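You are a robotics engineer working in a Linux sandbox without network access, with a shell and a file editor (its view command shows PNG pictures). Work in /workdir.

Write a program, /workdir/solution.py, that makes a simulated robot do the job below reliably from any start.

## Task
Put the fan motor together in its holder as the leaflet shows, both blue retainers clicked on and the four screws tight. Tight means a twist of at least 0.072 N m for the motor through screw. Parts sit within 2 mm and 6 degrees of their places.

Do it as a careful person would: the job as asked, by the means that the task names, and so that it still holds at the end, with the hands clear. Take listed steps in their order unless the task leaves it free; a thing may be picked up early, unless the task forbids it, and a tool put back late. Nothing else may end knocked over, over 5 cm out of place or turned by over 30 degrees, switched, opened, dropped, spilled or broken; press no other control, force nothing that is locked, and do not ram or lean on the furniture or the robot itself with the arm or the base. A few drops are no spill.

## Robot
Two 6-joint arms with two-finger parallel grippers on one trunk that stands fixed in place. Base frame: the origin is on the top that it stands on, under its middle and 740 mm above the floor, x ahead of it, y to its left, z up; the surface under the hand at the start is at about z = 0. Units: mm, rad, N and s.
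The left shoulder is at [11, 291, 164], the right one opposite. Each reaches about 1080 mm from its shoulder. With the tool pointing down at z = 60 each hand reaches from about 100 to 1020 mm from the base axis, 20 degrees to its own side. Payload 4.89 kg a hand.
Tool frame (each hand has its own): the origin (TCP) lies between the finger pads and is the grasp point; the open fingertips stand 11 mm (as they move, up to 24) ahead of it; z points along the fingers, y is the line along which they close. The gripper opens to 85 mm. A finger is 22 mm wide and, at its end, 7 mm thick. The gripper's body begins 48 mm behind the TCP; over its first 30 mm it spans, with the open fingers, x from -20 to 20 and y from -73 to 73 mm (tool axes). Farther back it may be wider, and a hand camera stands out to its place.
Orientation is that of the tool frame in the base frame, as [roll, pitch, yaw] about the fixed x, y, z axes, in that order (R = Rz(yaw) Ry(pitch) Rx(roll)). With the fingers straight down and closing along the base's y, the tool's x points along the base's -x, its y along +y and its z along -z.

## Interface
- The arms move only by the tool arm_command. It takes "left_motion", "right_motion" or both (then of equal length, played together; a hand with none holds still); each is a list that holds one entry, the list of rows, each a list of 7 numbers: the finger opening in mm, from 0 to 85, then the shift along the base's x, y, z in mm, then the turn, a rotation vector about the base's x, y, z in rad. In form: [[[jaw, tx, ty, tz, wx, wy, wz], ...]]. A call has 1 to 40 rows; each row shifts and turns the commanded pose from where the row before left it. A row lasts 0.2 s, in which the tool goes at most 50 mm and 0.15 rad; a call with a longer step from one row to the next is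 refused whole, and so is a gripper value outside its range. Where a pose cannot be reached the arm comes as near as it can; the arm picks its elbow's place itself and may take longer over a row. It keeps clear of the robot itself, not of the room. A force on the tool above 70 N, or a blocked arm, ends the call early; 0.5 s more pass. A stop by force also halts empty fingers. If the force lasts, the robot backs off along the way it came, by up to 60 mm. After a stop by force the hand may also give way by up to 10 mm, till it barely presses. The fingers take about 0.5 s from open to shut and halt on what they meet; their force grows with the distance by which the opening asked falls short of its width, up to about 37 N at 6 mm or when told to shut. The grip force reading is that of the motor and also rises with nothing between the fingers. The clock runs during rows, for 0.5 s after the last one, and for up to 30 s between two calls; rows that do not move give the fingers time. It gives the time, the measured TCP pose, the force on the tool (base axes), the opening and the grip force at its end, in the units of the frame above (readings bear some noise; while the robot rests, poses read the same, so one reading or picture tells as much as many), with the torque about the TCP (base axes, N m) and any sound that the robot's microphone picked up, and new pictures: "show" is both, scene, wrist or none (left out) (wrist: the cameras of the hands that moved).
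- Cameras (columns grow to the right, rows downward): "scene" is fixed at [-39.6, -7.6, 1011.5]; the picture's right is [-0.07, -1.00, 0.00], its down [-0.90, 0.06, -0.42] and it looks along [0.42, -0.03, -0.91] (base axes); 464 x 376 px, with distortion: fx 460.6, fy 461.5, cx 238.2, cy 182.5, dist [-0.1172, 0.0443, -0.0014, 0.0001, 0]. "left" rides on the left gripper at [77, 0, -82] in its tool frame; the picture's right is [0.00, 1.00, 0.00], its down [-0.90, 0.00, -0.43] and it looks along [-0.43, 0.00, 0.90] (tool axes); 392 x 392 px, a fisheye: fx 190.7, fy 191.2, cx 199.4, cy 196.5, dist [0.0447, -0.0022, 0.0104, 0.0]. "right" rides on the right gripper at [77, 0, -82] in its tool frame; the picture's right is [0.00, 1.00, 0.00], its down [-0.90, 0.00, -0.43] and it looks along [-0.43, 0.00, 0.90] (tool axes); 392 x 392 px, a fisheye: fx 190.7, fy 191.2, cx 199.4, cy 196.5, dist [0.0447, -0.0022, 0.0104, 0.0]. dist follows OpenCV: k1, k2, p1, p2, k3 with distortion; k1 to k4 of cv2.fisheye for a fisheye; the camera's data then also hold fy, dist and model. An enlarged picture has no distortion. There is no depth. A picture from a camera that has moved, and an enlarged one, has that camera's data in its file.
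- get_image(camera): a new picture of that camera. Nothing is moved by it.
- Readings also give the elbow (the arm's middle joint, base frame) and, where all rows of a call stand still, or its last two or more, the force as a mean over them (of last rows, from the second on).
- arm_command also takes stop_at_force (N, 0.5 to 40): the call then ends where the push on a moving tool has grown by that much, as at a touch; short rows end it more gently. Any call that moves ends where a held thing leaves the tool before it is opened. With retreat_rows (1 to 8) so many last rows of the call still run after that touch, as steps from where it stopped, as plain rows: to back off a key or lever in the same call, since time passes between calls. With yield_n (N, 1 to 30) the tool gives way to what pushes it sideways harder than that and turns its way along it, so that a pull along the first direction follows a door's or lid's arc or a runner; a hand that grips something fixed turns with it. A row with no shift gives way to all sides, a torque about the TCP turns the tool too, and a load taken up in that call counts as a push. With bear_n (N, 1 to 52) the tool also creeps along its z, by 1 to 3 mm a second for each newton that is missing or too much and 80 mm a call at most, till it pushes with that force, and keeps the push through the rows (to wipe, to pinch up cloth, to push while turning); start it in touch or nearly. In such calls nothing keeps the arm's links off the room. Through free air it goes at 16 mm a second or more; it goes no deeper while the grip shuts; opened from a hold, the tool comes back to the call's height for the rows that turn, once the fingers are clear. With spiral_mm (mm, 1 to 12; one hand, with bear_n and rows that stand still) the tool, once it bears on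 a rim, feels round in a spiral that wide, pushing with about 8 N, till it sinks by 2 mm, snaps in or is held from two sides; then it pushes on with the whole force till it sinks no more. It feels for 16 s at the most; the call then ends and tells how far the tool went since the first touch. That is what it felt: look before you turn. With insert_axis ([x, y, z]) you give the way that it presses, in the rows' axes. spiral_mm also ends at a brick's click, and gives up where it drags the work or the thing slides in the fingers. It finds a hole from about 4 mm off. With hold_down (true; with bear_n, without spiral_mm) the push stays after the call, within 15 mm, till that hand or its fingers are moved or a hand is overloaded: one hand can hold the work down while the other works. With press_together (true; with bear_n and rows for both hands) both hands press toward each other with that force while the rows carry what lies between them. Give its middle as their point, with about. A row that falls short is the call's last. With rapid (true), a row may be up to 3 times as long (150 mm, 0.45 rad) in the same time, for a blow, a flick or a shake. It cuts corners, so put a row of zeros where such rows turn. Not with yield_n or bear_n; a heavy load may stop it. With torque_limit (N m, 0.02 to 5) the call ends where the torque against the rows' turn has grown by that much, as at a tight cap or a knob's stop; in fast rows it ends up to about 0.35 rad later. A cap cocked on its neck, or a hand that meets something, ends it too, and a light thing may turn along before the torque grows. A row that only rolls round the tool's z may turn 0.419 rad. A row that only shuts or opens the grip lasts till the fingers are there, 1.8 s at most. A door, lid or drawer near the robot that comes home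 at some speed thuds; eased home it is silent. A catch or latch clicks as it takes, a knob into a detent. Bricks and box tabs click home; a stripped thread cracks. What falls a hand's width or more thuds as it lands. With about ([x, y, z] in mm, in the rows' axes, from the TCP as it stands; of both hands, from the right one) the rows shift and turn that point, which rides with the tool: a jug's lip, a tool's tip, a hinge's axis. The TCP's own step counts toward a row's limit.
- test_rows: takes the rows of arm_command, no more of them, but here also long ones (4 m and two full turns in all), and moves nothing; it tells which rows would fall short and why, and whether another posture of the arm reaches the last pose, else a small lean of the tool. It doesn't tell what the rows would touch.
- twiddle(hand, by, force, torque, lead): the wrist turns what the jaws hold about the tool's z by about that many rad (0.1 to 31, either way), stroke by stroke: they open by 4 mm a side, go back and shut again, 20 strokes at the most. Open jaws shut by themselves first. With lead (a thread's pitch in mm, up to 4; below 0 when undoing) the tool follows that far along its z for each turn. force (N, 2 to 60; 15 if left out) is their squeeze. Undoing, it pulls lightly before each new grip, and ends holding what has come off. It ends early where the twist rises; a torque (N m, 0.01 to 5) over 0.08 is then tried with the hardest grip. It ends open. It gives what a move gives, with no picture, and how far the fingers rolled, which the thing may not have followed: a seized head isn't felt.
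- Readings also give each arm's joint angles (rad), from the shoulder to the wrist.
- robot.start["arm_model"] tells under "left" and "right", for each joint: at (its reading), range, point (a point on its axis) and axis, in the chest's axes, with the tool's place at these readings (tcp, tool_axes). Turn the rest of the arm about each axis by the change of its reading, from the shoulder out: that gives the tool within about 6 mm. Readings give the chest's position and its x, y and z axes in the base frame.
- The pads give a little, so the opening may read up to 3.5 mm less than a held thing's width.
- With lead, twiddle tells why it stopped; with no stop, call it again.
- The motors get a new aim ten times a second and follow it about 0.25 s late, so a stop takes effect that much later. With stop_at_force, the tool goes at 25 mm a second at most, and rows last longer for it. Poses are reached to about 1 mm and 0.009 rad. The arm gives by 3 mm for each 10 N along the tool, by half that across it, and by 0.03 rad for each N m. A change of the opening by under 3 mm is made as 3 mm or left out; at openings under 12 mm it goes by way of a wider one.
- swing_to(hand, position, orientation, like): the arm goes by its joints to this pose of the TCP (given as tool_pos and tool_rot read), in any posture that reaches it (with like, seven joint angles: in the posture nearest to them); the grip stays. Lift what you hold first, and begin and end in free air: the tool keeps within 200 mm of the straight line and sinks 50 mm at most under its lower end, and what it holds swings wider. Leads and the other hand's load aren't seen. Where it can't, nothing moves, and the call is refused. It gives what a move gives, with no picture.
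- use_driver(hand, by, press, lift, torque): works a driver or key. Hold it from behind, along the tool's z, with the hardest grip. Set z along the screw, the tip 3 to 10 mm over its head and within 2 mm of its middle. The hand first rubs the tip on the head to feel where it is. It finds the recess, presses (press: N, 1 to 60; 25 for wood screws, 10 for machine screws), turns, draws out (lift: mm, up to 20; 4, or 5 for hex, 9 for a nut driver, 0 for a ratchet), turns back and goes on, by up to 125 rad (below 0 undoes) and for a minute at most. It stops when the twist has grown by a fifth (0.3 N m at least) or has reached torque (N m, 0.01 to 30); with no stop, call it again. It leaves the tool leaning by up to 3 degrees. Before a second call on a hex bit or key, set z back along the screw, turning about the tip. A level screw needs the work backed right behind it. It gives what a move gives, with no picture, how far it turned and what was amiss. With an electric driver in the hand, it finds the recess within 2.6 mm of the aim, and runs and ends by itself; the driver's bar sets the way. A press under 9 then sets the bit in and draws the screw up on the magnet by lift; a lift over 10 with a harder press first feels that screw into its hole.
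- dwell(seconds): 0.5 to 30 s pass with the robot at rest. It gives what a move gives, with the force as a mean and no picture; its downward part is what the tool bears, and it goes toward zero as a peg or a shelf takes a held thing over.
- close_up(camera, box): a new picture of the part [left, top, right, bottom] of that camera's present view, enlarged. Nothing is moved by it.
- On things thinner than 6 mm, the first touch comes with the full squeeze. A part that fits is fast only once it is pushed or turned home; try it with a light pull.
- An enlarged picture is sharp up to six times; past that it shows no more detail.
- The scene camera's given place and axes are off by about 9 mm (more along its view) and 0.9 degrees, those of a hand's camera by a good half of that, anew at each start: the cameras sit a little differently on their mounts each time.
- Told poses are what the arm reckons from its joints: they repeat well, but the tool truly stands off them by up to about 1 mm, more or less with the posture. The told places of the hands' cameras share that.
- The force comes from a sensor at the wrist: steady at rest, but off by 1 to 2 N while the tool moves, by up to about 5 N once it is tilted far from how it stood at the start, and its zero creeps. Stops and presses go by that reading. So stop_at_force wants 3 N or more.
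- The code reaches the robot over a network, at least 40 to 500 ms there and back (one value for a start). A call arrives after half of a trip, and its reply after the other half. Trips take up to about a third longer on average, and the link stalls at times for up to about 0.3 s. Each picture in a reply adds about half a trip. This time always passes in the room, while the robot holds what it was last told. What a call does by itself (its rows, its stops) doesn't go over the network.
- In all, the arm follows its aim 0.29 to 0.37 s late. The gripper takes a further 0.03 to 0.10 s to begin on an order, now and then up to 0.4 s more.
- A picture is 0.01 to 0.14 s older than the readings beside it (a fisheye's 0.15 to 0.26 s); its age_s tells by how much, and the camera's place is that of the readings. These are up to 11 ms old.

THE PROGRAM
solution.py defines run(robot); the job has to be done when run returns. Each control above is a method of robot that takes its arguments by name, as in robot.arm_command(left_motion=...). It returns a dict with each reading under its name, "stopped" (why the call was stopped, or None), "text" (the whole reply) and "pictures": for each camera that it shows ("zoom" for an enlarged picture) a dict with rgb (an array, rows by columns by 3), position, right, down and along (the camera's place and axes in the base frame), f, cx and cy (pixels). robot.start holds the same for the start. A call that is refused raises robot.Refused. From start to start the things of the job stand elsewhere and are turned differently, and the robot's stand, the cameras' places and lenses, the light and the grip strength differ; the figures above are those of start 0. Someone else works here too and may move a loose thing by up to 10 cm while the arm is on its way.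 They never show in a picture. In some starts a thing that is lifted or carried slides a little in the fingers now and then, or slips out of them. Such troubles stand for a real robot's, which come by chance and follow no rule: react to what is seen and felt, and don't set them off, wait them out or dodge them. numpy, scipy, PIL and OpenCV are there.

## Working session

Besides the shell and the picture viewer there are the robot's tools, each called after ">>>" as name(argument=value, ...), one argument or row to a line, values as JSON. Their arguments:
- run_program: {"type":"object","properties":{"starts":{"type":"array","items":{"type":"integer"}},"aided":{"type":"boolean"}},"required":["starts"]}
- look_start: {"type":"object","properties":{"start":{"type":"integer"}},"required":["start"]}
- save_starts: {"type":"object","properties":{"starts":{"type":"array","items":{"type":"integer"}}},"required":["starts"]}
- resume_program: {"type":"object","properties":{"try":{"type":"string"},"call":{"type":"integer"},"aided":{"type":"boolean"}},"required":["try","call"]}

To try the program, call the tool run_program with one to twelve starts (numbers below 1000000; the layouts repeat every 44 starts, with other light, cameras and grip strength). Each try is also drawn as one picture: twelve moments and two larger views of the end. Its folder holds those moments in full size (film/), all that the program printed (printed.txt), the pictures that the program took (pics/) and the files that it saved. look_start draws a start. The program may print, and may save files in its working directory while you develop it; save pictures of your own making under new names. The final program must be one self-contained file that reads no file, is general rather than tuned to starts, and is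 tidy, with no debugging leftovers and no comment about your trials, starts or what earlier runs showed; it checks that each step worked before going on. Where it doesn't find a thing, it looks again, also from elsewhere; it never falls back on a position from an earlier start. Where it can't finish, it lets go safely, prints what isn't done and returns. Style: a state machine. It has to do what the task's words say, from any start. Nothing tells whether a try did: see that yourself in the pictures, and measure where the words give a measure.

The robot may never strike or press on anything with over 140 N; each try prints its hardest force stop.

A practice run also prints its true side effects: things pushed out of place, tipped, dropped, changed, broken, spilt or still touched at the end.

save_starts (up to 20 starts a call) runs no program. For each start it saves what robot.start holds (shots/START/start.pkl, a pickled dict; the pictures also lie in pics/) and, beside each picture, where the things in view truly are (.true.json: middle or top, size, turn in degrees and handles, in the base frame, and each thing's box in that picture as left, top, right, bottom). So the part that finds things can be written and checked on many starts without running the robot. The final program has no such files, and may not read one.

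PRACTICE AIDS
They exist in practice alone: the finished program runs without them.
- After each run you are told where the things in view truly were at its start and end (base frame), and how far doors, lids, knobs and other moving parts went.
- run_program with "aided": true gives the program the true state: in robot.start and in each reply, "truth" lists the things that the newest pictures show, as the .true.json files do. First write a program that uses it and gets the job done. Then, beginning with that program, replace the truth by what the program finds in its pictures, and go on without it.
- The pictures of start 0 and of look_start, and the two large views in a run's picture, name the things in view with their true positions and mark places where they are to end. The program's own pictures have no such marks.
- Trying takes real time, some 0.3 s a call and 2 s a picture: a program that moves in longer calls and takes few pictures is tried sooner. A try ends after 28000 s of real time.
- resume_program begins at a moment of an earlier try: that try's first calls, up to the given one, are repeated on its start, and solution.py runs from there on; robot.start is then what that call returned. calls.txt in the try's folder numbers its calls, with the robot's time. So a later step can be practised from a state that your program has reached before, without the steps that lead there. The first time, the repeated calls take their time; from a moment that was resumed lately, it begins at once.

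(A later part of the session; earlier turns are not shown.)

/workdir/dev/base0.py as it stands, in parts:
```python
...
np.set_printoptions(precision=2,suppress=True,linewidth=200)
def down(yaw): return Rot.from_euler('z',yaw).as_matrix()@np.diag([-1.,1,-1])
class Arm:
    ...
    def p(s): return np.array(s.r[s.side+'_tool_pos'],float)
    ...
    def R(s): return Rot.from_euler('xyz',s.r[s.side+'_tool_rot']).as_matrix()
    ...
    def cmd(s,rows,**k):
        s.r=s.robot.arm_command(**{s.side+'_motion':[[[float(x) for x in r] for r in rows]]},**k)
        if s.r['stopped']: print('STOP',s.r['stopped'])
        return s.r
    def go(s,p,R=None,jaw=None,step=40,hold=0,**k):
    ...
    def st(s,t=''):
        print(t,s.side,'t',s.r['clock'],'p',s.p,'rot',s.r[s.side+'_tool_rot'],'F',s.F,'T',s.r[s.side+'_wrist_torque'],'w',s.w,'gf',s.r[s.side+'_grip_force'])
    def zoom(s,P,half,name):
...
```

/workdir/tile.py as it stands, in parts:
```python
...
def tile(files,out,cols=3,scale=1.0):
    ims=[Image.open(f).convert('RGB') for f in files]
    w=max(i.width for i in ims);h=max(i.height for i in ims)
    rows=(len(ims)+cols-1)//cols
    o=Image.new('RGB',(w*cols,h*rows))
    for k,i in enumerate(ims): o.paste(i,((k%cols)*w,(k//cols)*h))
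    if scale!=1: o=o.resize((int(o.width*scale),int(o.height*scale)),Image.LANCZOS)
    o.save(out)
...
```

View /workdir/t.png

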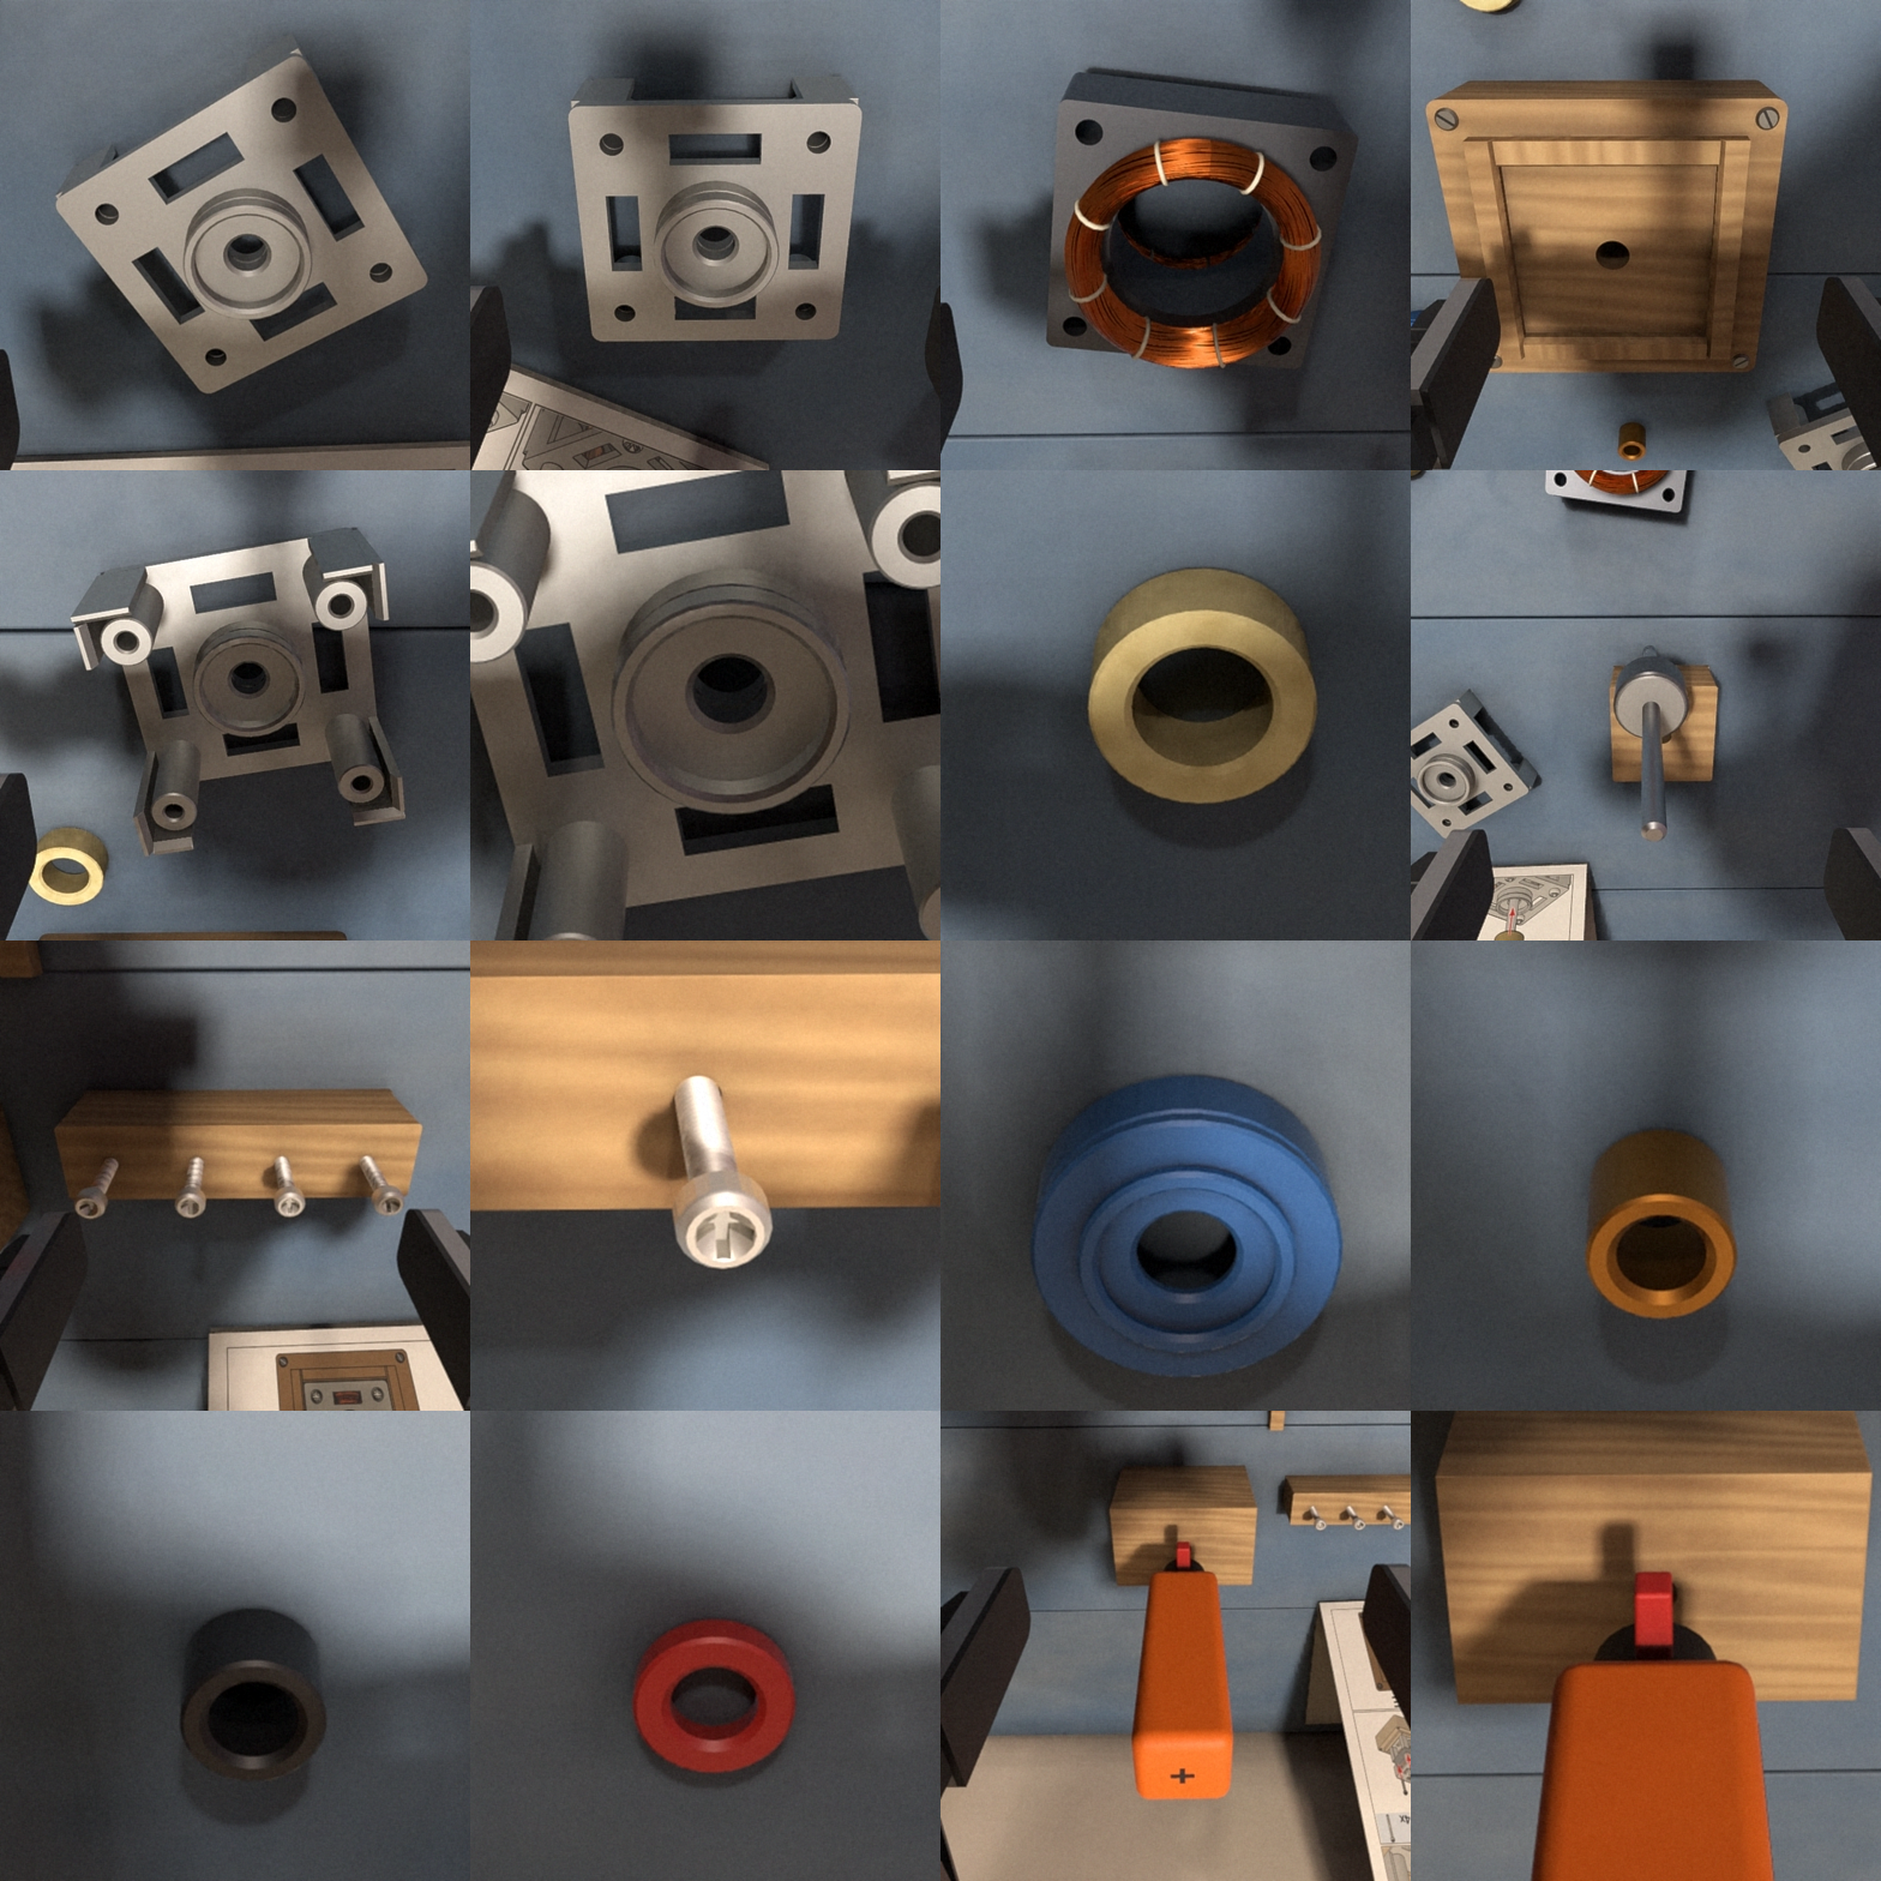

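```bash
cd /workdir/dev; python3 - <<'EOF'
s=open('base0.py').read()
s=s.replace("def down(yaw)","LOG=open('log.txt','w')\ndef log(*a): print(*a,file=LOG,flush=True)\ndef down(yaw)",1).replace("print(t,s.side","log(t,s.side").replace("print('STOP'","log('STOP'")
open('base0.py','w').write(s)
EOF
cat > e2.py <<'EOF'
def run(robot):
    L=Arm(robot,'left');R=Arm(robot,'right')
    H=[310,-10,25]
    L.go([400,100,320]);L.go([310,-10,250]);L.st('a')
    for i in range(2):
        L.r=robot.dwell(seconds=0.5);L.st('dwell')
    for i in range(3):
        L.cmd([[85,0,0,0,0,0,0]]);L.st('zero')
    for i in range(4):
        L.cmd([[85,0.3,0,0,0,0,0]]);L.st('+0.3x')
    for i in range(4):
        L.cmd([[85,0,0.3,0,0,0,0]]);L.st('+0.3y')
    for i in range(2):
        L.cmd([[85,0,0,-10,0,0,0]]);L.st('-10z')
    for i in range(2):
        L.cmd([[85,0,0,10,0,0,0],[85,0,0,0,0,0,0]]);L.st('+10z')
    log(robot.test_rows(left_motion=[[[85,-250,400,-200,0,0,0]]]))
    log(robot.test_rows(left_motion=[[[85,-280,0,-200,0,0,0]]])['text'])
    log(robot.test_rows(left_motion=[[[85,50,0,0,0,0,0]]])['text'])
    def orbit(A,P,name,views,half):
        A.go([A.p[0],A.p[1],200]);A.go([P[0],P[1],200])
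        for k,(yaw,h) in enumerate(views):
            if abs(Rot.from_matrix(down(yaw)@A.R.T).magnitude())>2: A.go(A.p,down(0))
            A.go([P[0],P[1],h],down(yaw),hold=2);A.st(name);A.zoom(P,half,'%s_%s%d'%(name,A.side[0],k))
        A.go([P[0],P[1],200],down(0))
    V=[(0,100),(0,160),(1.2,100),(2.4,100),(-1.2,100),(-2.4,100),(-2.4,160)]
    orbit(L,H,'holder',V,75)
    V=[(0,70),(2.1,70),(-2.1,70)]
    orbit(L,[261,200,21],'stator',V,50)
    orbit(L,[437,94,18],'front',[(0,75),(0.9,75),(-0.9,75)],55)
    orbit(L,[160,-6,17],'rear',[(0,70),(2.1,70),(-2.1,70)],55)
    L.go([300,300,320])
    R.go([400,-220,330])
    V=[(0,100),(0,160),(1.2,100),(2.4,100),(-1.2,100),(-2.4,100),(-2.4,160)]
    orbit(R,H,'holder',V,75)
    V=[(0,35),(1.5,35),(-1.5,35)]
    orbit(R,[382,-115,5],'ret',[(0,60),(1.5,60),(-1.5,60)],20)
    orbit(R,[229,-64,5],'felt',[(0,60),(1.5,60),(-1.5,60)],20)
    orbit(R,[165,-142,6],'bush',V,20)
    orbit(R,[234,-220,5],'sleeve',V,20)
    orbit(R,[183,-193,2],'washer',V,20)
EOF
cat base0.py e2.py > ../solution.py
```

```text
(no output)
```

>>> run_program(
  starts=[0],
)

```text
start 0: the program ran to its end; ended at 299 s after 141 calls; force stops 0; side effects: none; picture: runs/005_start0/film.png
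truly, at the start (base frame, mm): rear end shield middle [160.0, -6.0, 17.0], turned 100.0 degrees; wound stator middle [261.0, 200.0, 21.0], turned 173.0 degrees; front end shield middle [437.0, 94.0, 18.0], turned 31.0 degrees; motor rotor middle [377.0, 213.0, 78.0], turned 143.0 degrees; black spacer sleeve middle [234.0, -220.0, 5.0], turned 45.0 degrees; oil felt ring middle [229.0, -64.0, 5.0], turned -110.0 degrees; bronze bush middle [165.0, -142.0, 6.0], turned -128.0 degrees; red thrust washer middle [183.0, -193.0, 2.0], turned -98.0 degrees; oil felt ring middle [267.0, 92.0, 5.0], turned 158.0 degrees; bronze bush middle [448.0, -21.0, 6.0], turned 33.0 degrees; red thrust washer middle [315.0, -348.0, 2.0], turned -104.0 degrees; blue bearing retainer middle [156.0, -300.0, 5.0], turned 89.0 degrees; blue bearing retainer middle [382.0, -115.0, 5.0], turned -115.0 degrees; motor through screw middle [410.0, -190.0, 30.0], turned -90.0 degrees; motor through screw middle [410.0, -220.0, 30.0], turned -90.0 degrees; motor through screw middle [410.0, -250.0, 30.0], turned -90.0 degrees
truly, at the end (base frame, mm): rear end shield middle [160.0, -6.0, 17.0], turned 100.0 degrees; wound stator middle [261.0, 200.0, 21.0], turned 173.0 degrees; front end shield middle [437.0, 94.0, 18.0], turned 31.0 degrees; motor rotor middle [377.0, 213.0, 78.0], turned 143.0 degrees; black spacer sleeve middle [234.0, -220.0, 5.0], turned 45.0 degrees; oil felt ring middle [229.0, -64.0, 5.0], turned -110.0 degrees; bronze bush middle [165.0, -142.0, 6.0], turned -128.0 degrees; red thrust washer middle [183.0, -193.0, 2.0], turned -98.0 degrees; oil felt ring middle [267.0, 92.0, 5.0], turned 158.0 degrees; bronze bush middle [448.0, -21.0, 6.0], turned 33.0 degrees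; red thrust washer middle [315.0, -348.0, 2.0], turned -104.0 degrees; blue bearing retainer middle [156.0, -300.0, 5.0], turned 89.0 degrees; blue bearing retainer middle [382.0, -115.0, 5.0], turned -115.0 degrees; motor through screw middle [410.0, -190.0, 30.0], turned -90.0 degrees; motor through screw middle [410.0, -220.0, 30.0], turned -90.0 degrees; motor through screw middle [410.0, -250.0, 30.0], turned -90.0 degrees
```

```bash
cd /workdir; d=$(ls -d runs/* | tail -1); echo $d; cat $d/log.txt | sed 's/ T \[.*//' | cut -c1-900
```

```text
runs/005_start0
a left t 3.8 p [309.8 -10.2 249.7] rot [3.14, 0.0, -3.14] F [-0.5  0.2 -0.2]
dwell left t 5.3 p [310.1 -10.  250. ] rot [-3.14, -0.002, -3.14] F [-0.6  0.4 -0.1]
dwell left t 7.0 p [310.1 -10.1 249.9] rot [-3.14, -0.002, -3.14] F [-0.3  0.6 -0.2]
zero left t 8.3 p [310.1 -10.  249.9] rot [-3.14, -0.002, -3.14] F [-0.4  0.4  0. ]
zero left t 9.7 p [310.1 -10.1 249.9] rot [-3.14, -0.002, -3.14] F [-0.2  0.3  0.1]
zero left t 11.2 p [310.1 -10.  249.9] rot [-3.14, -0.002, -3.14] F [-0.3  0.4 -0.2]
+0.3x left t 12.5 p [310.1 -10.1 249.9] rot [-3.14, -0.002, -3.14] F [-0.4  0.4 -0.2]
+0.3x left t 13.9 p [311.1 -10.2 249.8] rot [-3.14, -0.002, -3.14] F [-0.1  0.6 -0.2]
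+0.3x left t 15.3 p [311.1 -10.2 249.8] rot [-3.14, -0.002, -3.14] F [-0.3  0.7 -0.1]
+0.3x left t 16.8 p [311.1 -10.2 249.8] rot [-3.14, -0.002, -3.14] F [-0.1  0.7 -0.3]
+0.3y left t 18.2 p [311.1 -10.2 249.8] rot [-3.14, -0.002, -3.14] F [-0.2  0.7 -0.4]
+0.3y left t 19.6 p [311.   -9.2 250. ] rot [-3.14, -0.002, -3.14] F [-0.5  0.3 -0.2]
+0.3y left t 21.0 p [311.   -9.2 250. ] rot [-3.14, -0.002, -3.14] F [-0.3  0.4 -0.4]
+0.3y left t 22.4 p [311.   -9.2 250. ] rot [-3.14, -0.002, -3.14] F [-0.5  0.5 -0.3]
-10z left t 23.9 p [310.9  -9.2 240.4] rot [-3.141, -0.002, -3.14] F [-0.7 -0.2 -0.1]
-10z left t 25.2 p [311.1  -9.4 230.7] rot [-3.14, 0.0, -3.14] F [-0.6 -0.2 -0.4]
+10z left t 27.0 p [311.   -9.2 239.7] rot [-3.14, -0.002, -3.14] F [-0.4 -0.5 -1.6]
+10z left t 28.5 p [310.8  -9.5 249.8] rot [-3.14, -0.002, -3.14] F [ 0.1  0.9 -0.1]
{'stopped': None, 'text': "left hand would fall short: row 1 (row 1: the arm would meet the robot's body; short by 197.0 mm and 0.0 rad; no clear posture reaches the last pose from here)", 'left hand would fall short': "row 1 (row 1: the arm would meet the robot's body; short by 197.0 mm and 0.0 rad; no clear posture reaches the last pose from here)", 'pictures': {}}
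left hand would fall short: row 1 (row 1: the arm would meet the robot's body; short by 75.0 mm and 0.0 rad; no clear posture reaches the last pose from here)
every row is in reach
holder left t 35.1 p [310.1 -10.4  99.3] rot [-3.14, -0.002, -3.14] F [-0.3 -0.3 -0.5]
holder left t 38.0 p [310.1  -9.5 160.6] rot [-3.14, 0.0, -3.14] F [-0.1 -0.7 -0.9]
holder left t 42.2 p [310.2 -10.4 100.5] rot [3.134, -0.002, -1.946] F [-0.6  0.8  1. ]
holder left t 46.1 p [310.1 -10.3  99.1] rot [-3.14, 0.003, -0.85] F [-0.9  0.2 -0.4]
holder left t 54.9 p [309.9 -10.4  99.7] rot [-3.14, 0.002, 1.944] F [-0.8  0.6 -0.7]
holder left t 59.1 p [310.4 -10.4  99.6] rot [3.138, -0.002, 0.737] F [-0.1  0.2 -0.4]
holder left t 62.0 p [309.8 -10.1 160.8] rot [-3.138, -0.002, 0.745] F [-0.4  0.4 -0.8]
stator left t 73.9 p [261.  200.   70.2] rot [3.14, 0.002, -3.14] F [-0.8  0.5  0.4]
stator left t 80.7 p [261.4 200.   69.9] rot [3.141, 0.004, -1.038] F [-0.2  0.1 -0.1]
stator left t 90.4 p [261.3 199.7  70.4] rot [-3.138, 0.0, 1.039] F [-0.8 -0.2 -0.2]
front left t 101.8 p [437.4  94.   75.1] rot [3.14, 0.002, 3.14] F [-0.3 -0.1  0. ]
front left t 105.7 p [437.   93.8  75.2] rot [-3.138, 0.0, -2.237] F [-0.5 -0.2  0. ]
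front left t 110.7 p [437.   93.8  74.9] rot [-3.138, 0.0, 2.243] F [-0.5 -0.5 -0.1]
rear left t 120.6 p [160.8  -5.6  70.3] rot [3.14, -0.002, 3.14] F [-0.7  0.8 -0.3]
rear left t 127.3 p [160.4  -4.9  70.1] rot [-3.138, 0.002, -1.11] F [-0.9  0.   0.1]
rear left t 137.1 p [160.1  -5.3  70.1] rot [-3.14, 0.0, 1.039] F [-0.9 -0.3  0. ]
holder right t 153.9 p [310.2  -9.4 100.6] rot [3.136, -0.003, -3.142] F [ 0.  -0.2  0.2]
holder right t 156.7 p [310.3 -10.2 160.1] rot [-3.14, -0.002, 3.142] F [ 0.   0.1 -0.2]
holder right t 161.0 p [310.   -9.9  99.7] rot [3.139, 0.002, -1.945] F [-0.1  0.   0.4]
holder right t 165.2 p [310.1  -9.9  99.5] rot [-3.14, 0.005, -0.739] F [0.1 0.3 0.3]
holder right t 174.3 p [309.9  -9.9 100.3] rot [-3.14, 0.002, 1.939] F [0.1 0.4 0. ]
holder right t 178.1 p [311.  -10.8 100.7] rot [-3.14, 0.001, 0.82] F [ 0.   0.5 -0.3]
holder right t 180.3 p [311.7 -12.  110.4] rot [-3.133, -0.007, 0.812] F [ 0.1  0.  -0.6]
ret right t 191.6 p [ 381.6 -115.4   59.9] rot [-3.14, 0.003, 3.14] F [-0.1  0.2  0.5]
ret right t 196.2 p [ 382.1 -115.4   59.7] rot [-3.14, -0.002, -1.641] F [-0.2  0.1  0.1]
ret right t 204.2 p [ 382.2 -115.3   61.2] rot [3.14, -0.002, 1.641] F [0.1 0.1 0.1]
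felt right t 214.4 p [229.8 -63.5  60. ] rot [3.138, -0.002, -3.138] F [0.1 0.  0.1]
felt right t 219.1 p [228.6 -63.5  59.8] rot [3.141, 0.002, -1.649] F [-0.1 -0.2  0.3]
felt right t 227.1 p [228.5 -63.7  59.8] rot [-3.138, 0.0, 1.642] F [ 0.   0.3 -0.2]
bush right t 237.1 p [ 164.6 -142.4   35.7] rot [-3.14, -0.004, 3.14] F [0.4 0.1 0.2]
bush right t 241.7 p [ 164.7 -142.5   34.9] rot [-3.136, -0.004, -1.642] F [0.2 0.1 0.3]
bush right t 249.8 p [ 165.1 -142.1   34.4] rot [3.138, 0.002, 1.647] F [ 0.1 -0.3 -0.1]
sleeve right t 259.6 p [ 234.2 -220.    35.4] rot [-3.138, 0.002, -3.138] F [0.1 0.  0.3]
sleeve right t 264.4 p [ 234.1 -219.8   35.2] rot [-3.138, 0.002, -1.646] F [0.  0.  0.3]
sleeve right t 272.5 p [ 234.  -219.8   35. ] rot [-3.141, -0.002, 1.648] F [0.2 0.  0. ]
washer right t 282.2 p [ 183.3 -192.8   35.6] rot [3.138, -0.005, -3.138] F [0.4 0.1 0.2]
washer right t 286.8 p [ 183.  -192.8   34.1] rot [-3.14, 0.0, -1.642] F [0.1 0.2 0.1]
washer right t 294.8 p [ 183.4 -192.9   35.8] rot [3.14, 0.0, 1.649] F [ 0.2  0.1 -0.1]
```

```bash
cd /workdir/dev; cat > vis0.py <<'EOF'
import numpy as np, cv2, pickle
from scipy.spatial.transform import Rotation as Rot
from scipy.optimize import least_squares
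np.set_printoptions(precision=2,suppress=True,linewidth=200)
class View:
    def __init__(s,pic,cal=np.zeros(6)):
        s.rgb=pic['rgb'];s.f=pic['f'];s.c=np.array([pic['cx'],pic['cy']])
        A=np.array([pic['right'],pic['down'],pic['along']],float)
        u,_,v=np.linalg.svd(A);s.A0=u@v;s.p0=np.array(pic['position'],float)
        s.img=cv2.GaussianBlur(np.log(s.rgb.astype(np.float32)+12),(0,0),0.8)
        s.set(cal)
    def set(s,cal):
        s.A=Rot.from_rotvec(cal[3:6]/1000).as_matrix()@s.A0;s.p=s.p0+s.A0.T@cal[:3]
    def proj(s,P):
        v=(np.asarray(P,float)-s.p)@s.A.T
        return s.c+s.f*v[...,:2]/v[...,2:]
    def ray(s,uv):
        uv=np.asarray(uv,float)
        return np.concatenate([(uv-s.c)/s.f,np.ones(uv.shape[:-1]+(1,))],-1)@s.A
    def hit(s,uv,z):
        r=s.ray(uv);return s.p+r*((z-s.p[2])/r[...,2:])
    def ortho(s,c,z,half,res,yaw=0):
        g=np.arange(-half,half,res);X,Y=np.meshgrid(g,g)
        ca,sa=np.cos(yaw),np.sin(yaw)
        P=np.stack([c[0]+ca*X-sa*(-Y),c[1]+sa*X+ca*(-Y),np.full_like(X,z)],-1)
        uv=s.proj(P).astype(np.float32)
        return cv2.remap(s.rgb,uv[...,0],uv[...,1],cv2.INTER_CUBIC)
def load(d,name,cal=np.zeros(6)):
    return View(pickle.load(open(f'{d}/{name}.pkl','rb'))['pic'],cal)
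def sheet(ims,cols,out='/workdir/t.png'):
    h=max(i.shape[0] for i in ims);w=max(i.shape[1] for i in ims);rows=(len(ims)+cols-1)//cols
    o=np.zeros((h*rows,w*cols,3),np.uint8)
    for k,i in enumerate(ims): o[k//cols*h:k//cols*h+i.shape[0],k%cols*w:k%cols*w+i.shape[1]]=i
    cv2.imwrite(out,o[...,::-1])
def grid(im,half,res,step=10):
    im=im.copy()
    for v in np.arange(-(half//step)*step,half,step):
        k=int(round((v+half)/res))
        im[k,::4]=(0,255,0) if v else (255,0,0);im[::4,k]=(0,255,0) if v else (255,0,0)
    return im
EOF
python3 - <<'EOF'
from vis0 import *
d='../runs/005_start0'
ims=[]
for k in [0,2,3,4]:
    v=load(d,f'holder_l{k}');print(v.A0.round(4).tolist(),v.p0,v.f)
    ims.append(grid(v.ortho([310,-10],28,62,0.25),62,0.25))
sheet(ims,2)
EOF
```

```text
[[-0.0013, 1.0, -0.0018], [0.9028, 0.0019, 0.43], [0.43, -0.0011, -0.9028]] [233.9 -11.4 180.9] 402.4
[[-0.9304, 0.3665, 0.0065], [0.3338, 0.8398, 0.4282], [0.1514, 0.4006, -0.9036]] [283.1 -83.1 182.1] 408.6
[[-0.7512, -0.6601, -0.0013], [-0.5957, 0.6771, 0.432], [-0.2843, 0.3253, -0.9019]] [361.5 -69.6 180.3] 404.9
[[0.9311, 0.3648, -0.0017], [0.3297, -0.8395, 0.432], [0.1562, -0.4028, -0.9019]] [282.9  60.6 181.5] 405.6
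```

View /workdir/t.png

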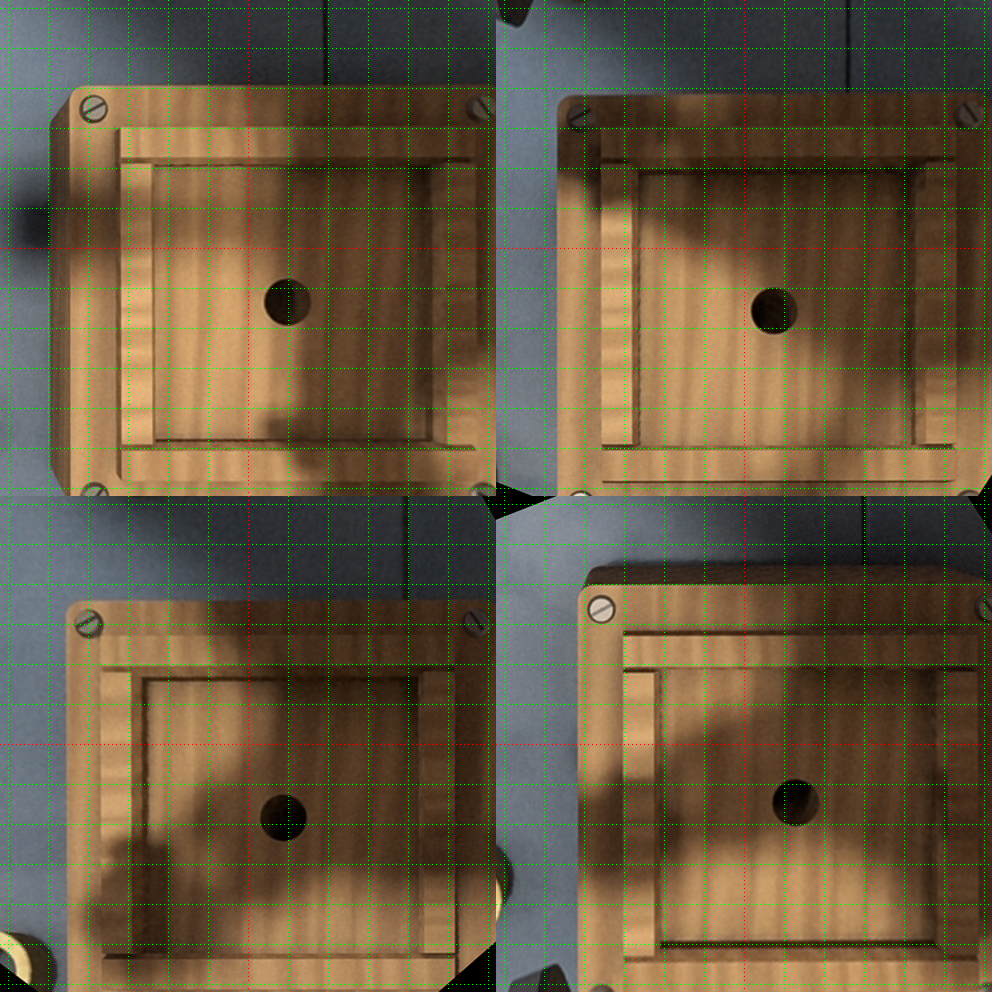

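```bash
cd /workdir/dev; cat >> vis0.py <<'EOF'
def circle(c,r,z,n=48,a0=0,a1=2*np.pi):
    a=a0+(a1-a0)*(np.arange(n)+.5)/n
    return np.stack([c[0]+r*np.cos(a),c[1]+r*np.sin(a),np.full(n,z),-np.sin(a),np.cos(a),np.zeros(n)],1)
def line(a,b,n=20):
    a=np.array(a,float);b=np.array(b,float);t=(np.arange(n)[:,None]+.5)/n
    return np.hstack([a+(b-a)*t,np.tile((b-a)/np.linalg.norm(b-a),(n,1))])
def four(E):
    return np.vstack([place(E,[0,0,0],k*np.pi/2) for k in range(4)])
def place(E,p,yaw):
    R=Rot.from_euler('z',yaw).as_matrix()
    return np.hstack([E[:,:3]@R.T+p,E[:,3:]@R.T])
def edges(v,E,w):
    uv=v.proj(E[:,:3]);t=v.proj(E[:,:3]+0.1*E[:,3:])-uv
    t/=np.linalg.norm(t,axis=1,keepdims=True)+1e-9;n=np.stack([-t[:,1],t[:,0]],1)
    s=np.arange(-w-1,w+1.01,0.5)
    if not hasattr(v,'raw'): v.raw=cv2.GaussianBlur(v.rgb.astype(np.float32),(0,0),0.7)
    prof=0
    for o in (-1.5,0,1.5):
        q=(uv[:,None]+n[:,None]*s[None,:,None]+t[:,None]*o).astype(np.float32)
        prof=prof+cv2.remap(v.raw,q[...,0],q[...,1],cv2.INTER_LINEAR,borderMode=cv2.BORDER_REPLICATE)/3
    g=np.linalg.norm(prof[:,2:]-prof[:,:-2],axis=2);s=s[1:-1]
    pk=(g[:,1:-1]>=g[:,2:])&(g[:,1:-1]>g[:,:-2])
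    sc=g[:,1:-1]*pk*np.exp(-0.5*(s[1:-1]/(0.7*w))**2)
    k=sc.argmax(1)+1;i=np.arange(len(E))
    a,b,c=g[i,k-1],g[i,k],g[i,k+1]
    off=s[k]+0.5*np.clip(0.5*(a-c)/np.minimum(a-2*b+c,-1e-6),-1,1)
    rel=b/(prof[i,k+1].mean(1)+20)
    H,W=v.rgb.shape[:2]
    ok=(sc.max(1)>0)&(rel>0.04)&(uv[:,0]>2)&(uv[:,0]<W-3)&(uv[:,1]>2)&(uv[:,1]<H-3)
    return uv+n*off[:,None],n,ok*np.minimum(rel/0.15,1)
def fit(views,model,x0,ws,prior=None):
    x=np.array(x0,float)
    for w in ws:
        obs=[edges(v,E,w) for v,E in zip(views,model(x))]
        def res(x):
            r=[((v.proj(E[:,:3])-q)*n).sum(1)*k for v,E,(q,n,k) in zip(views,model(x),obs)]
            return np.concatenate(r+([prior(x)] if prior else []))
        x=least_squares(res,x,loss='cauchy',f_scale=max(0.4,w/6),x_scale='jac').x
    out=[]
    for v,E,(q,n,k) in zip(views,model(x),obs):
        r=((v.proj(E[:,:3])-q)*n).sum(1);out.append(((abs(r)<0.7)&(k>0)).mean())
    return x,np.array(out)
def draw(v,E,k=2):
    im=cv2.resize(v.rgb,None,fx=k,fy=k,interpolation=cv2.INTER_CUBIC)
    for u in v.proj(E[:,:3]):
        cv2.circle(im,(int(round((u[0]+.5)*k-.5)),int(round((u[1]+.5)*k-.5))),1,(0,255,0),-1)
    return im
EOF
python3 - <<'EOF'
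from vis0 import *
d='../runs/005_start0'
def holder(a,s,rs,rh,dz):
    return np.vstack([four(np.vstack([line([a,-45,0],[a,45,0],30),circle([s,s],rs,dz,24)])),circle([0,0],rh,0,48)])
for side in 'lr':
    V=[load(d,f'holder_{side}{k}') for k in range(7)]
    # centre hole first
    uv=[]
    for v in V:
        o=v.ortho([320,-26],28,20,0.25).astype(float).sum(2)
        o=cv2.GaussianBlur(o,(0,0),10);j,i=np.unravel_index(o.argmin(),o.shape)
        uv.append(v.proj([320-20+i*.25,-26+20-j*.25,28]))
    def r0(x):
        r=[]
        for v,u in zip(V,uv):
            v.set(x[:6]);r+=list(v.proj(x[6:9])-u)
        return r+list(x[:6]/5)+[(x[8]-28)/2]
    x0=least_squares(r0,[0]*6+[320,-26,28]).x;print(x0)
    def model(x):
        for v in V: v.set(x[:6])
        return [place(holder(*x[10:]),x[6:9],x[9])]*len(V)
    x,q=fit(V,model,list(x0)+[0,55,48.5,3.4,5.8,0],[10,6,4,2.5,2,2],prior=lambda x:[x[2]])
    print(side,x.round(3),q)
    for v in V:
        y,q=fit([v],lambda y:[place(holder(*x[10:]),[y[0],y[1],y[2]],y[3])],x[6:10],[2,2]);print((y-x[6:10])*[1,1,1,1000],q)
    if side=='l': sheet([draw(V[k],model(x)[0]) for k in (0,3)],2)
EOF
```

```text
[ -3.21   0.85  -3.94  -0.57  -2.41  -1.45 320.74 -26.33  27.4 ]
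l [ -4.14   0.47  -0.01  -3.86  -8.     1.47 320.44 -26.25  26.35   0.01  54.88  48.88   2.76   5.82   1.18] [0.9  0.92 0.84 0.82 0.86 0.8  0.84]
[ 0.1  -0.03 -0.12  0.53] [0.91]
[-0.06 -0.05  0.03  0.83] [0.92]
[-0.09  0.08 -0.13  0.  ] [0.84]
[ 0.02  0.07 -0.2   0.13] [0.82]
[ 0.1   0.25  0.4  -0.07] [0.91]
[-0.09  0.17  0.18 -0.26] [0.84]
[ 0.07 -0.01  0.17  0.01] [0.84]
[ -1.34  -3.66   3.33   1.9   -4.33  -2.18 320.83 -25.84  28.83]
r [  4.15   2.03  -0.25  -3.39  26.55 -79.01 319.07 -25.93  41.28  -0.08  55.03  47.86   2.13   5.81  -0.12] [0.72 0.83 0.65 0.7  0.78 0.7  0.71]
[0.07 0.2  0.14 0.03] [0.77]
[-0.01 -0.02  0.   -0.05] [0.83]
[ 0.   -0.05 -0.26 -0.53] [0.73]
[-0.03  0.06 -0.2  -0.05] [0.7]
[-0.17  0.08  0.39 -1.1 ] [0.79]
[-0.06  0.12  0.15 -0.08] [0.73]
[ 0.14 -0.03 -0.01  0.91] [0.71]
```

```bash
cd /workdir/dev; cat > m1.py <<'EOF'
from vis0 import *
d='../runs/005_start0'
def holder(a,s,rs,rh,dz):
    return np.vstack([four(np.vstack([line([a,-45,0],[a,45,0],30),circle([s,s],rs,dz,24)])),circle([0,0],rh,0,48)])
cals={}
for side,x0 in (('l',[-4.1,.5,0,-3.8,-8,1.5,320.4,-26.2,26.3]),('r',[-1.34,-3.66,3.33,1.9,-4.33,-2.18,320.83,-25.84,28.83])):
    V=[load(d,f'holder_{side}{k}') for k in range(7)]
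    def model(x):
        for v in V: v.set(x[:6])
        return [place(holder(55,*x[10:]),x[6:9],x[9])]*len(V)
    x,q=fit(V,model,list(x0)+[0,49,3.4,5.8,0],[6,4,2.5,2,2],prior=lambda x:[x[2]*10,x[9]*1e5])
    print(side,x.round(3),q)
    v=V[0]
    for z in (-28,-30,-26):
        y,q=fit([v],lambda y:[place(line([-55,-45,y[0]],[-55,45,y[0]]),x[6:9],0)],[z],[3,2]);print('bottom',y,q)
    cals[side]=x
pickle.dump(cals,open('cal0.pkl','wb'))
ims=[]
for n,c,z in (('front',[437,94],28),('rear',[160,-6],29),('stator',[261,200],31)):
    for k in (0,1):
        v=load(d,f'{n}_l{k}',cals['l'][:6]);ims.append(cv2.resize(v.rgb,None,fx=1.5,fy=1.5,interpolation=cv2.INTER_CUBIC))
sheet(ims,3)
EOF
python3 m1.py
```

```text
l [ -3.71   0.09  -0.    -2.98  -5.55  -3.99 320.37 -26.34  25.91   0.    48.97   3.65   5.84   0.23] [0.92 0.94 0.87 0.81 0.92 0.81 0.83]
bottom [-29.4] [1.]
bottom [-29.61] [1.]
bottom [-29.43] [1.]
r [ -1.65   1.75   0.    -3.31  -6.59  -7.09 320.27 -25.2   41.09  -0.    47.81   2.11   5.8   -0.12] [0.58 0.83 0.65 0.7  0.8  0.7  0.71]
bottom [-29.17] [1.]
bottom [-29.17] [1.]
bottom [-29.18] [1.]
```

View /workdir/t.png

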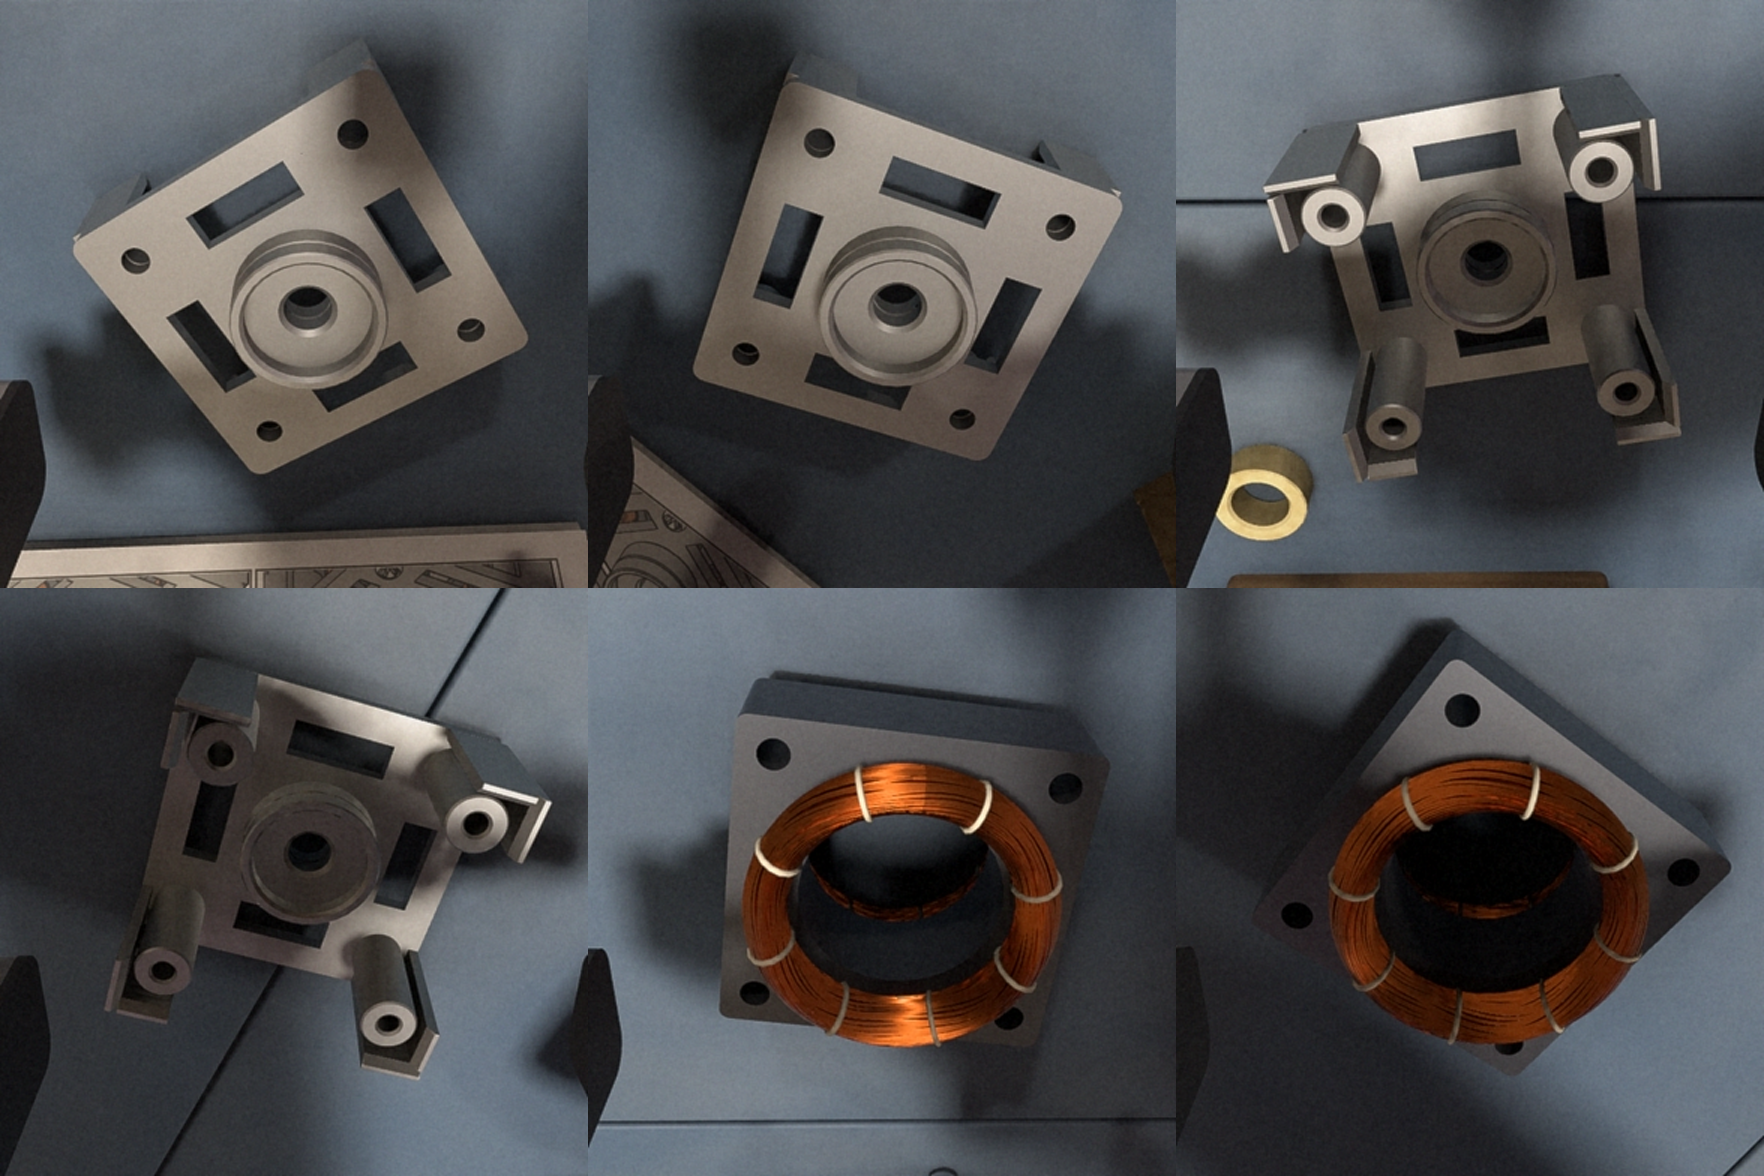

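```bash
cd /workdir/dev; cat > m1.py <<'EOF'
from vis0 import *
d='../runs/005_start0'
def holder(a=55,s=49,rs=3.6,rh=5.85,dz=0.2):
    return np.vstack([four(np.vstack([line([a,-45,0],[a,45,0],30),circle([s,s],rs,dz,24)])),circle([0,0],rh,0,48)])
cals={}
for side,x0 in (('l',[-4.1,.5,0,-3.8,-8,1.5,320.4,-26.2]),('r',[-1.65,1.75,10,-3.3,-6,-7,320.3,-25.2])):
    V=[load(d,f'holder_{side}{k}') for k in range(7)]
    def model(x):
        for v in V: v.set(x[:6])
        return [place(holder(),[x[6],x[7],30],0)]*len(V)
    x,q=fit(V,model,x0,[12,8,6,4,2.5,2,2])
    print(side,x.round(3),q)
    cals[side]=x
pickle.dump(cals,open('cal0.pkl','wb'))
def views(n,side='l',k=3): return [load(d,f'{n}_{side}{i}',cals[side][:6]) for i in range(k)]
V=views('front')
def front(z,a,s,r,s0,s1,sl):
    return four(np.vstack([line([a,-28,z],[a,28,z],20),circle([s,s],r,z,24),line([s0,-8,z],[s0,8,z],8),line([s1,-8,z],[s1,8,z],8),line([s0+1,sl,z],[s1-1,sl,z],4),line([s0+1,-sl,z],[s1-1,-sl,z],4)]))
m=lambda x:[place(front(*x[3:]),[x[0],x[1],0],x[2])]*3
x,q=fit(V,m,[437,94,np.radians(31),26,34,24,2.7,19,26,10],[12,8,5,3,2,2]);print('front',x,q)
ims=[draw(V[0],m(x)[0])]
xf=x
V=views('stator')
def stator(z,a,s,r): return four(np.vstack([line([a,-26,z],[a,26,z],20),circle([s,s],r,z,24)]))
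m=lambda x:[place(stator(*x[3:]),[x[0],x[1],0],x[2])]*3
x,q=fit(V,m,[261,200,np.radians(173),31,31,24,3],[12,8,5,3,2,2]);print('stator',x,q)
ims+=[draw(V[0],m(x)[0])]
V=views('rear')
def rear(z,s,r,r2): return four(np.vstack([circle([s,s],r,z,24),circle([s,s],r2,z,24)]))
m=lambda x:[place(rear(*x[3:]),[x[0],x[1],0],x[2])]*3
x,q=fit(V,m,[160,-6,np.radians(100),29,24,2.4,5.5],[8,5,3,2,2]);print('rear',x,q)
ims+=[draw(V[0],m(x)[0])]
ims+=[grid(V[0].ortho(x[:2],34,39.2,0.1,x[2]),39.2,0.1,5)]
sheet(ims,2)
EOF
python3 m1.py
```

```text
l [ -3.67   1.84  -3.73  -2.94  -5.32  -3.99 320.38 -26.34] [0.92 0.94 0.85 0.81 0.89 0.8  0.83]
r [ -1.81  -3.05   9.96  -3.1   -7.51  -7.4  320.26 -25.18] [0.69 0.95 0.71 0.76 0.9  0.81 0.81]
front [437.69  92.04   0.55  24.09  34.03  24.47   2.76  19.09  26.91  10.93] [0.45 0.98 0.97]
stator [262.02 198.97   3.01  30.52  31.06  24.52   2.79] [0.91 0.86 0.86]
rear [160.22  -7.05   1.74  29.53  24.47   2.31   5.88] [0.66 0.6  0.77]
```

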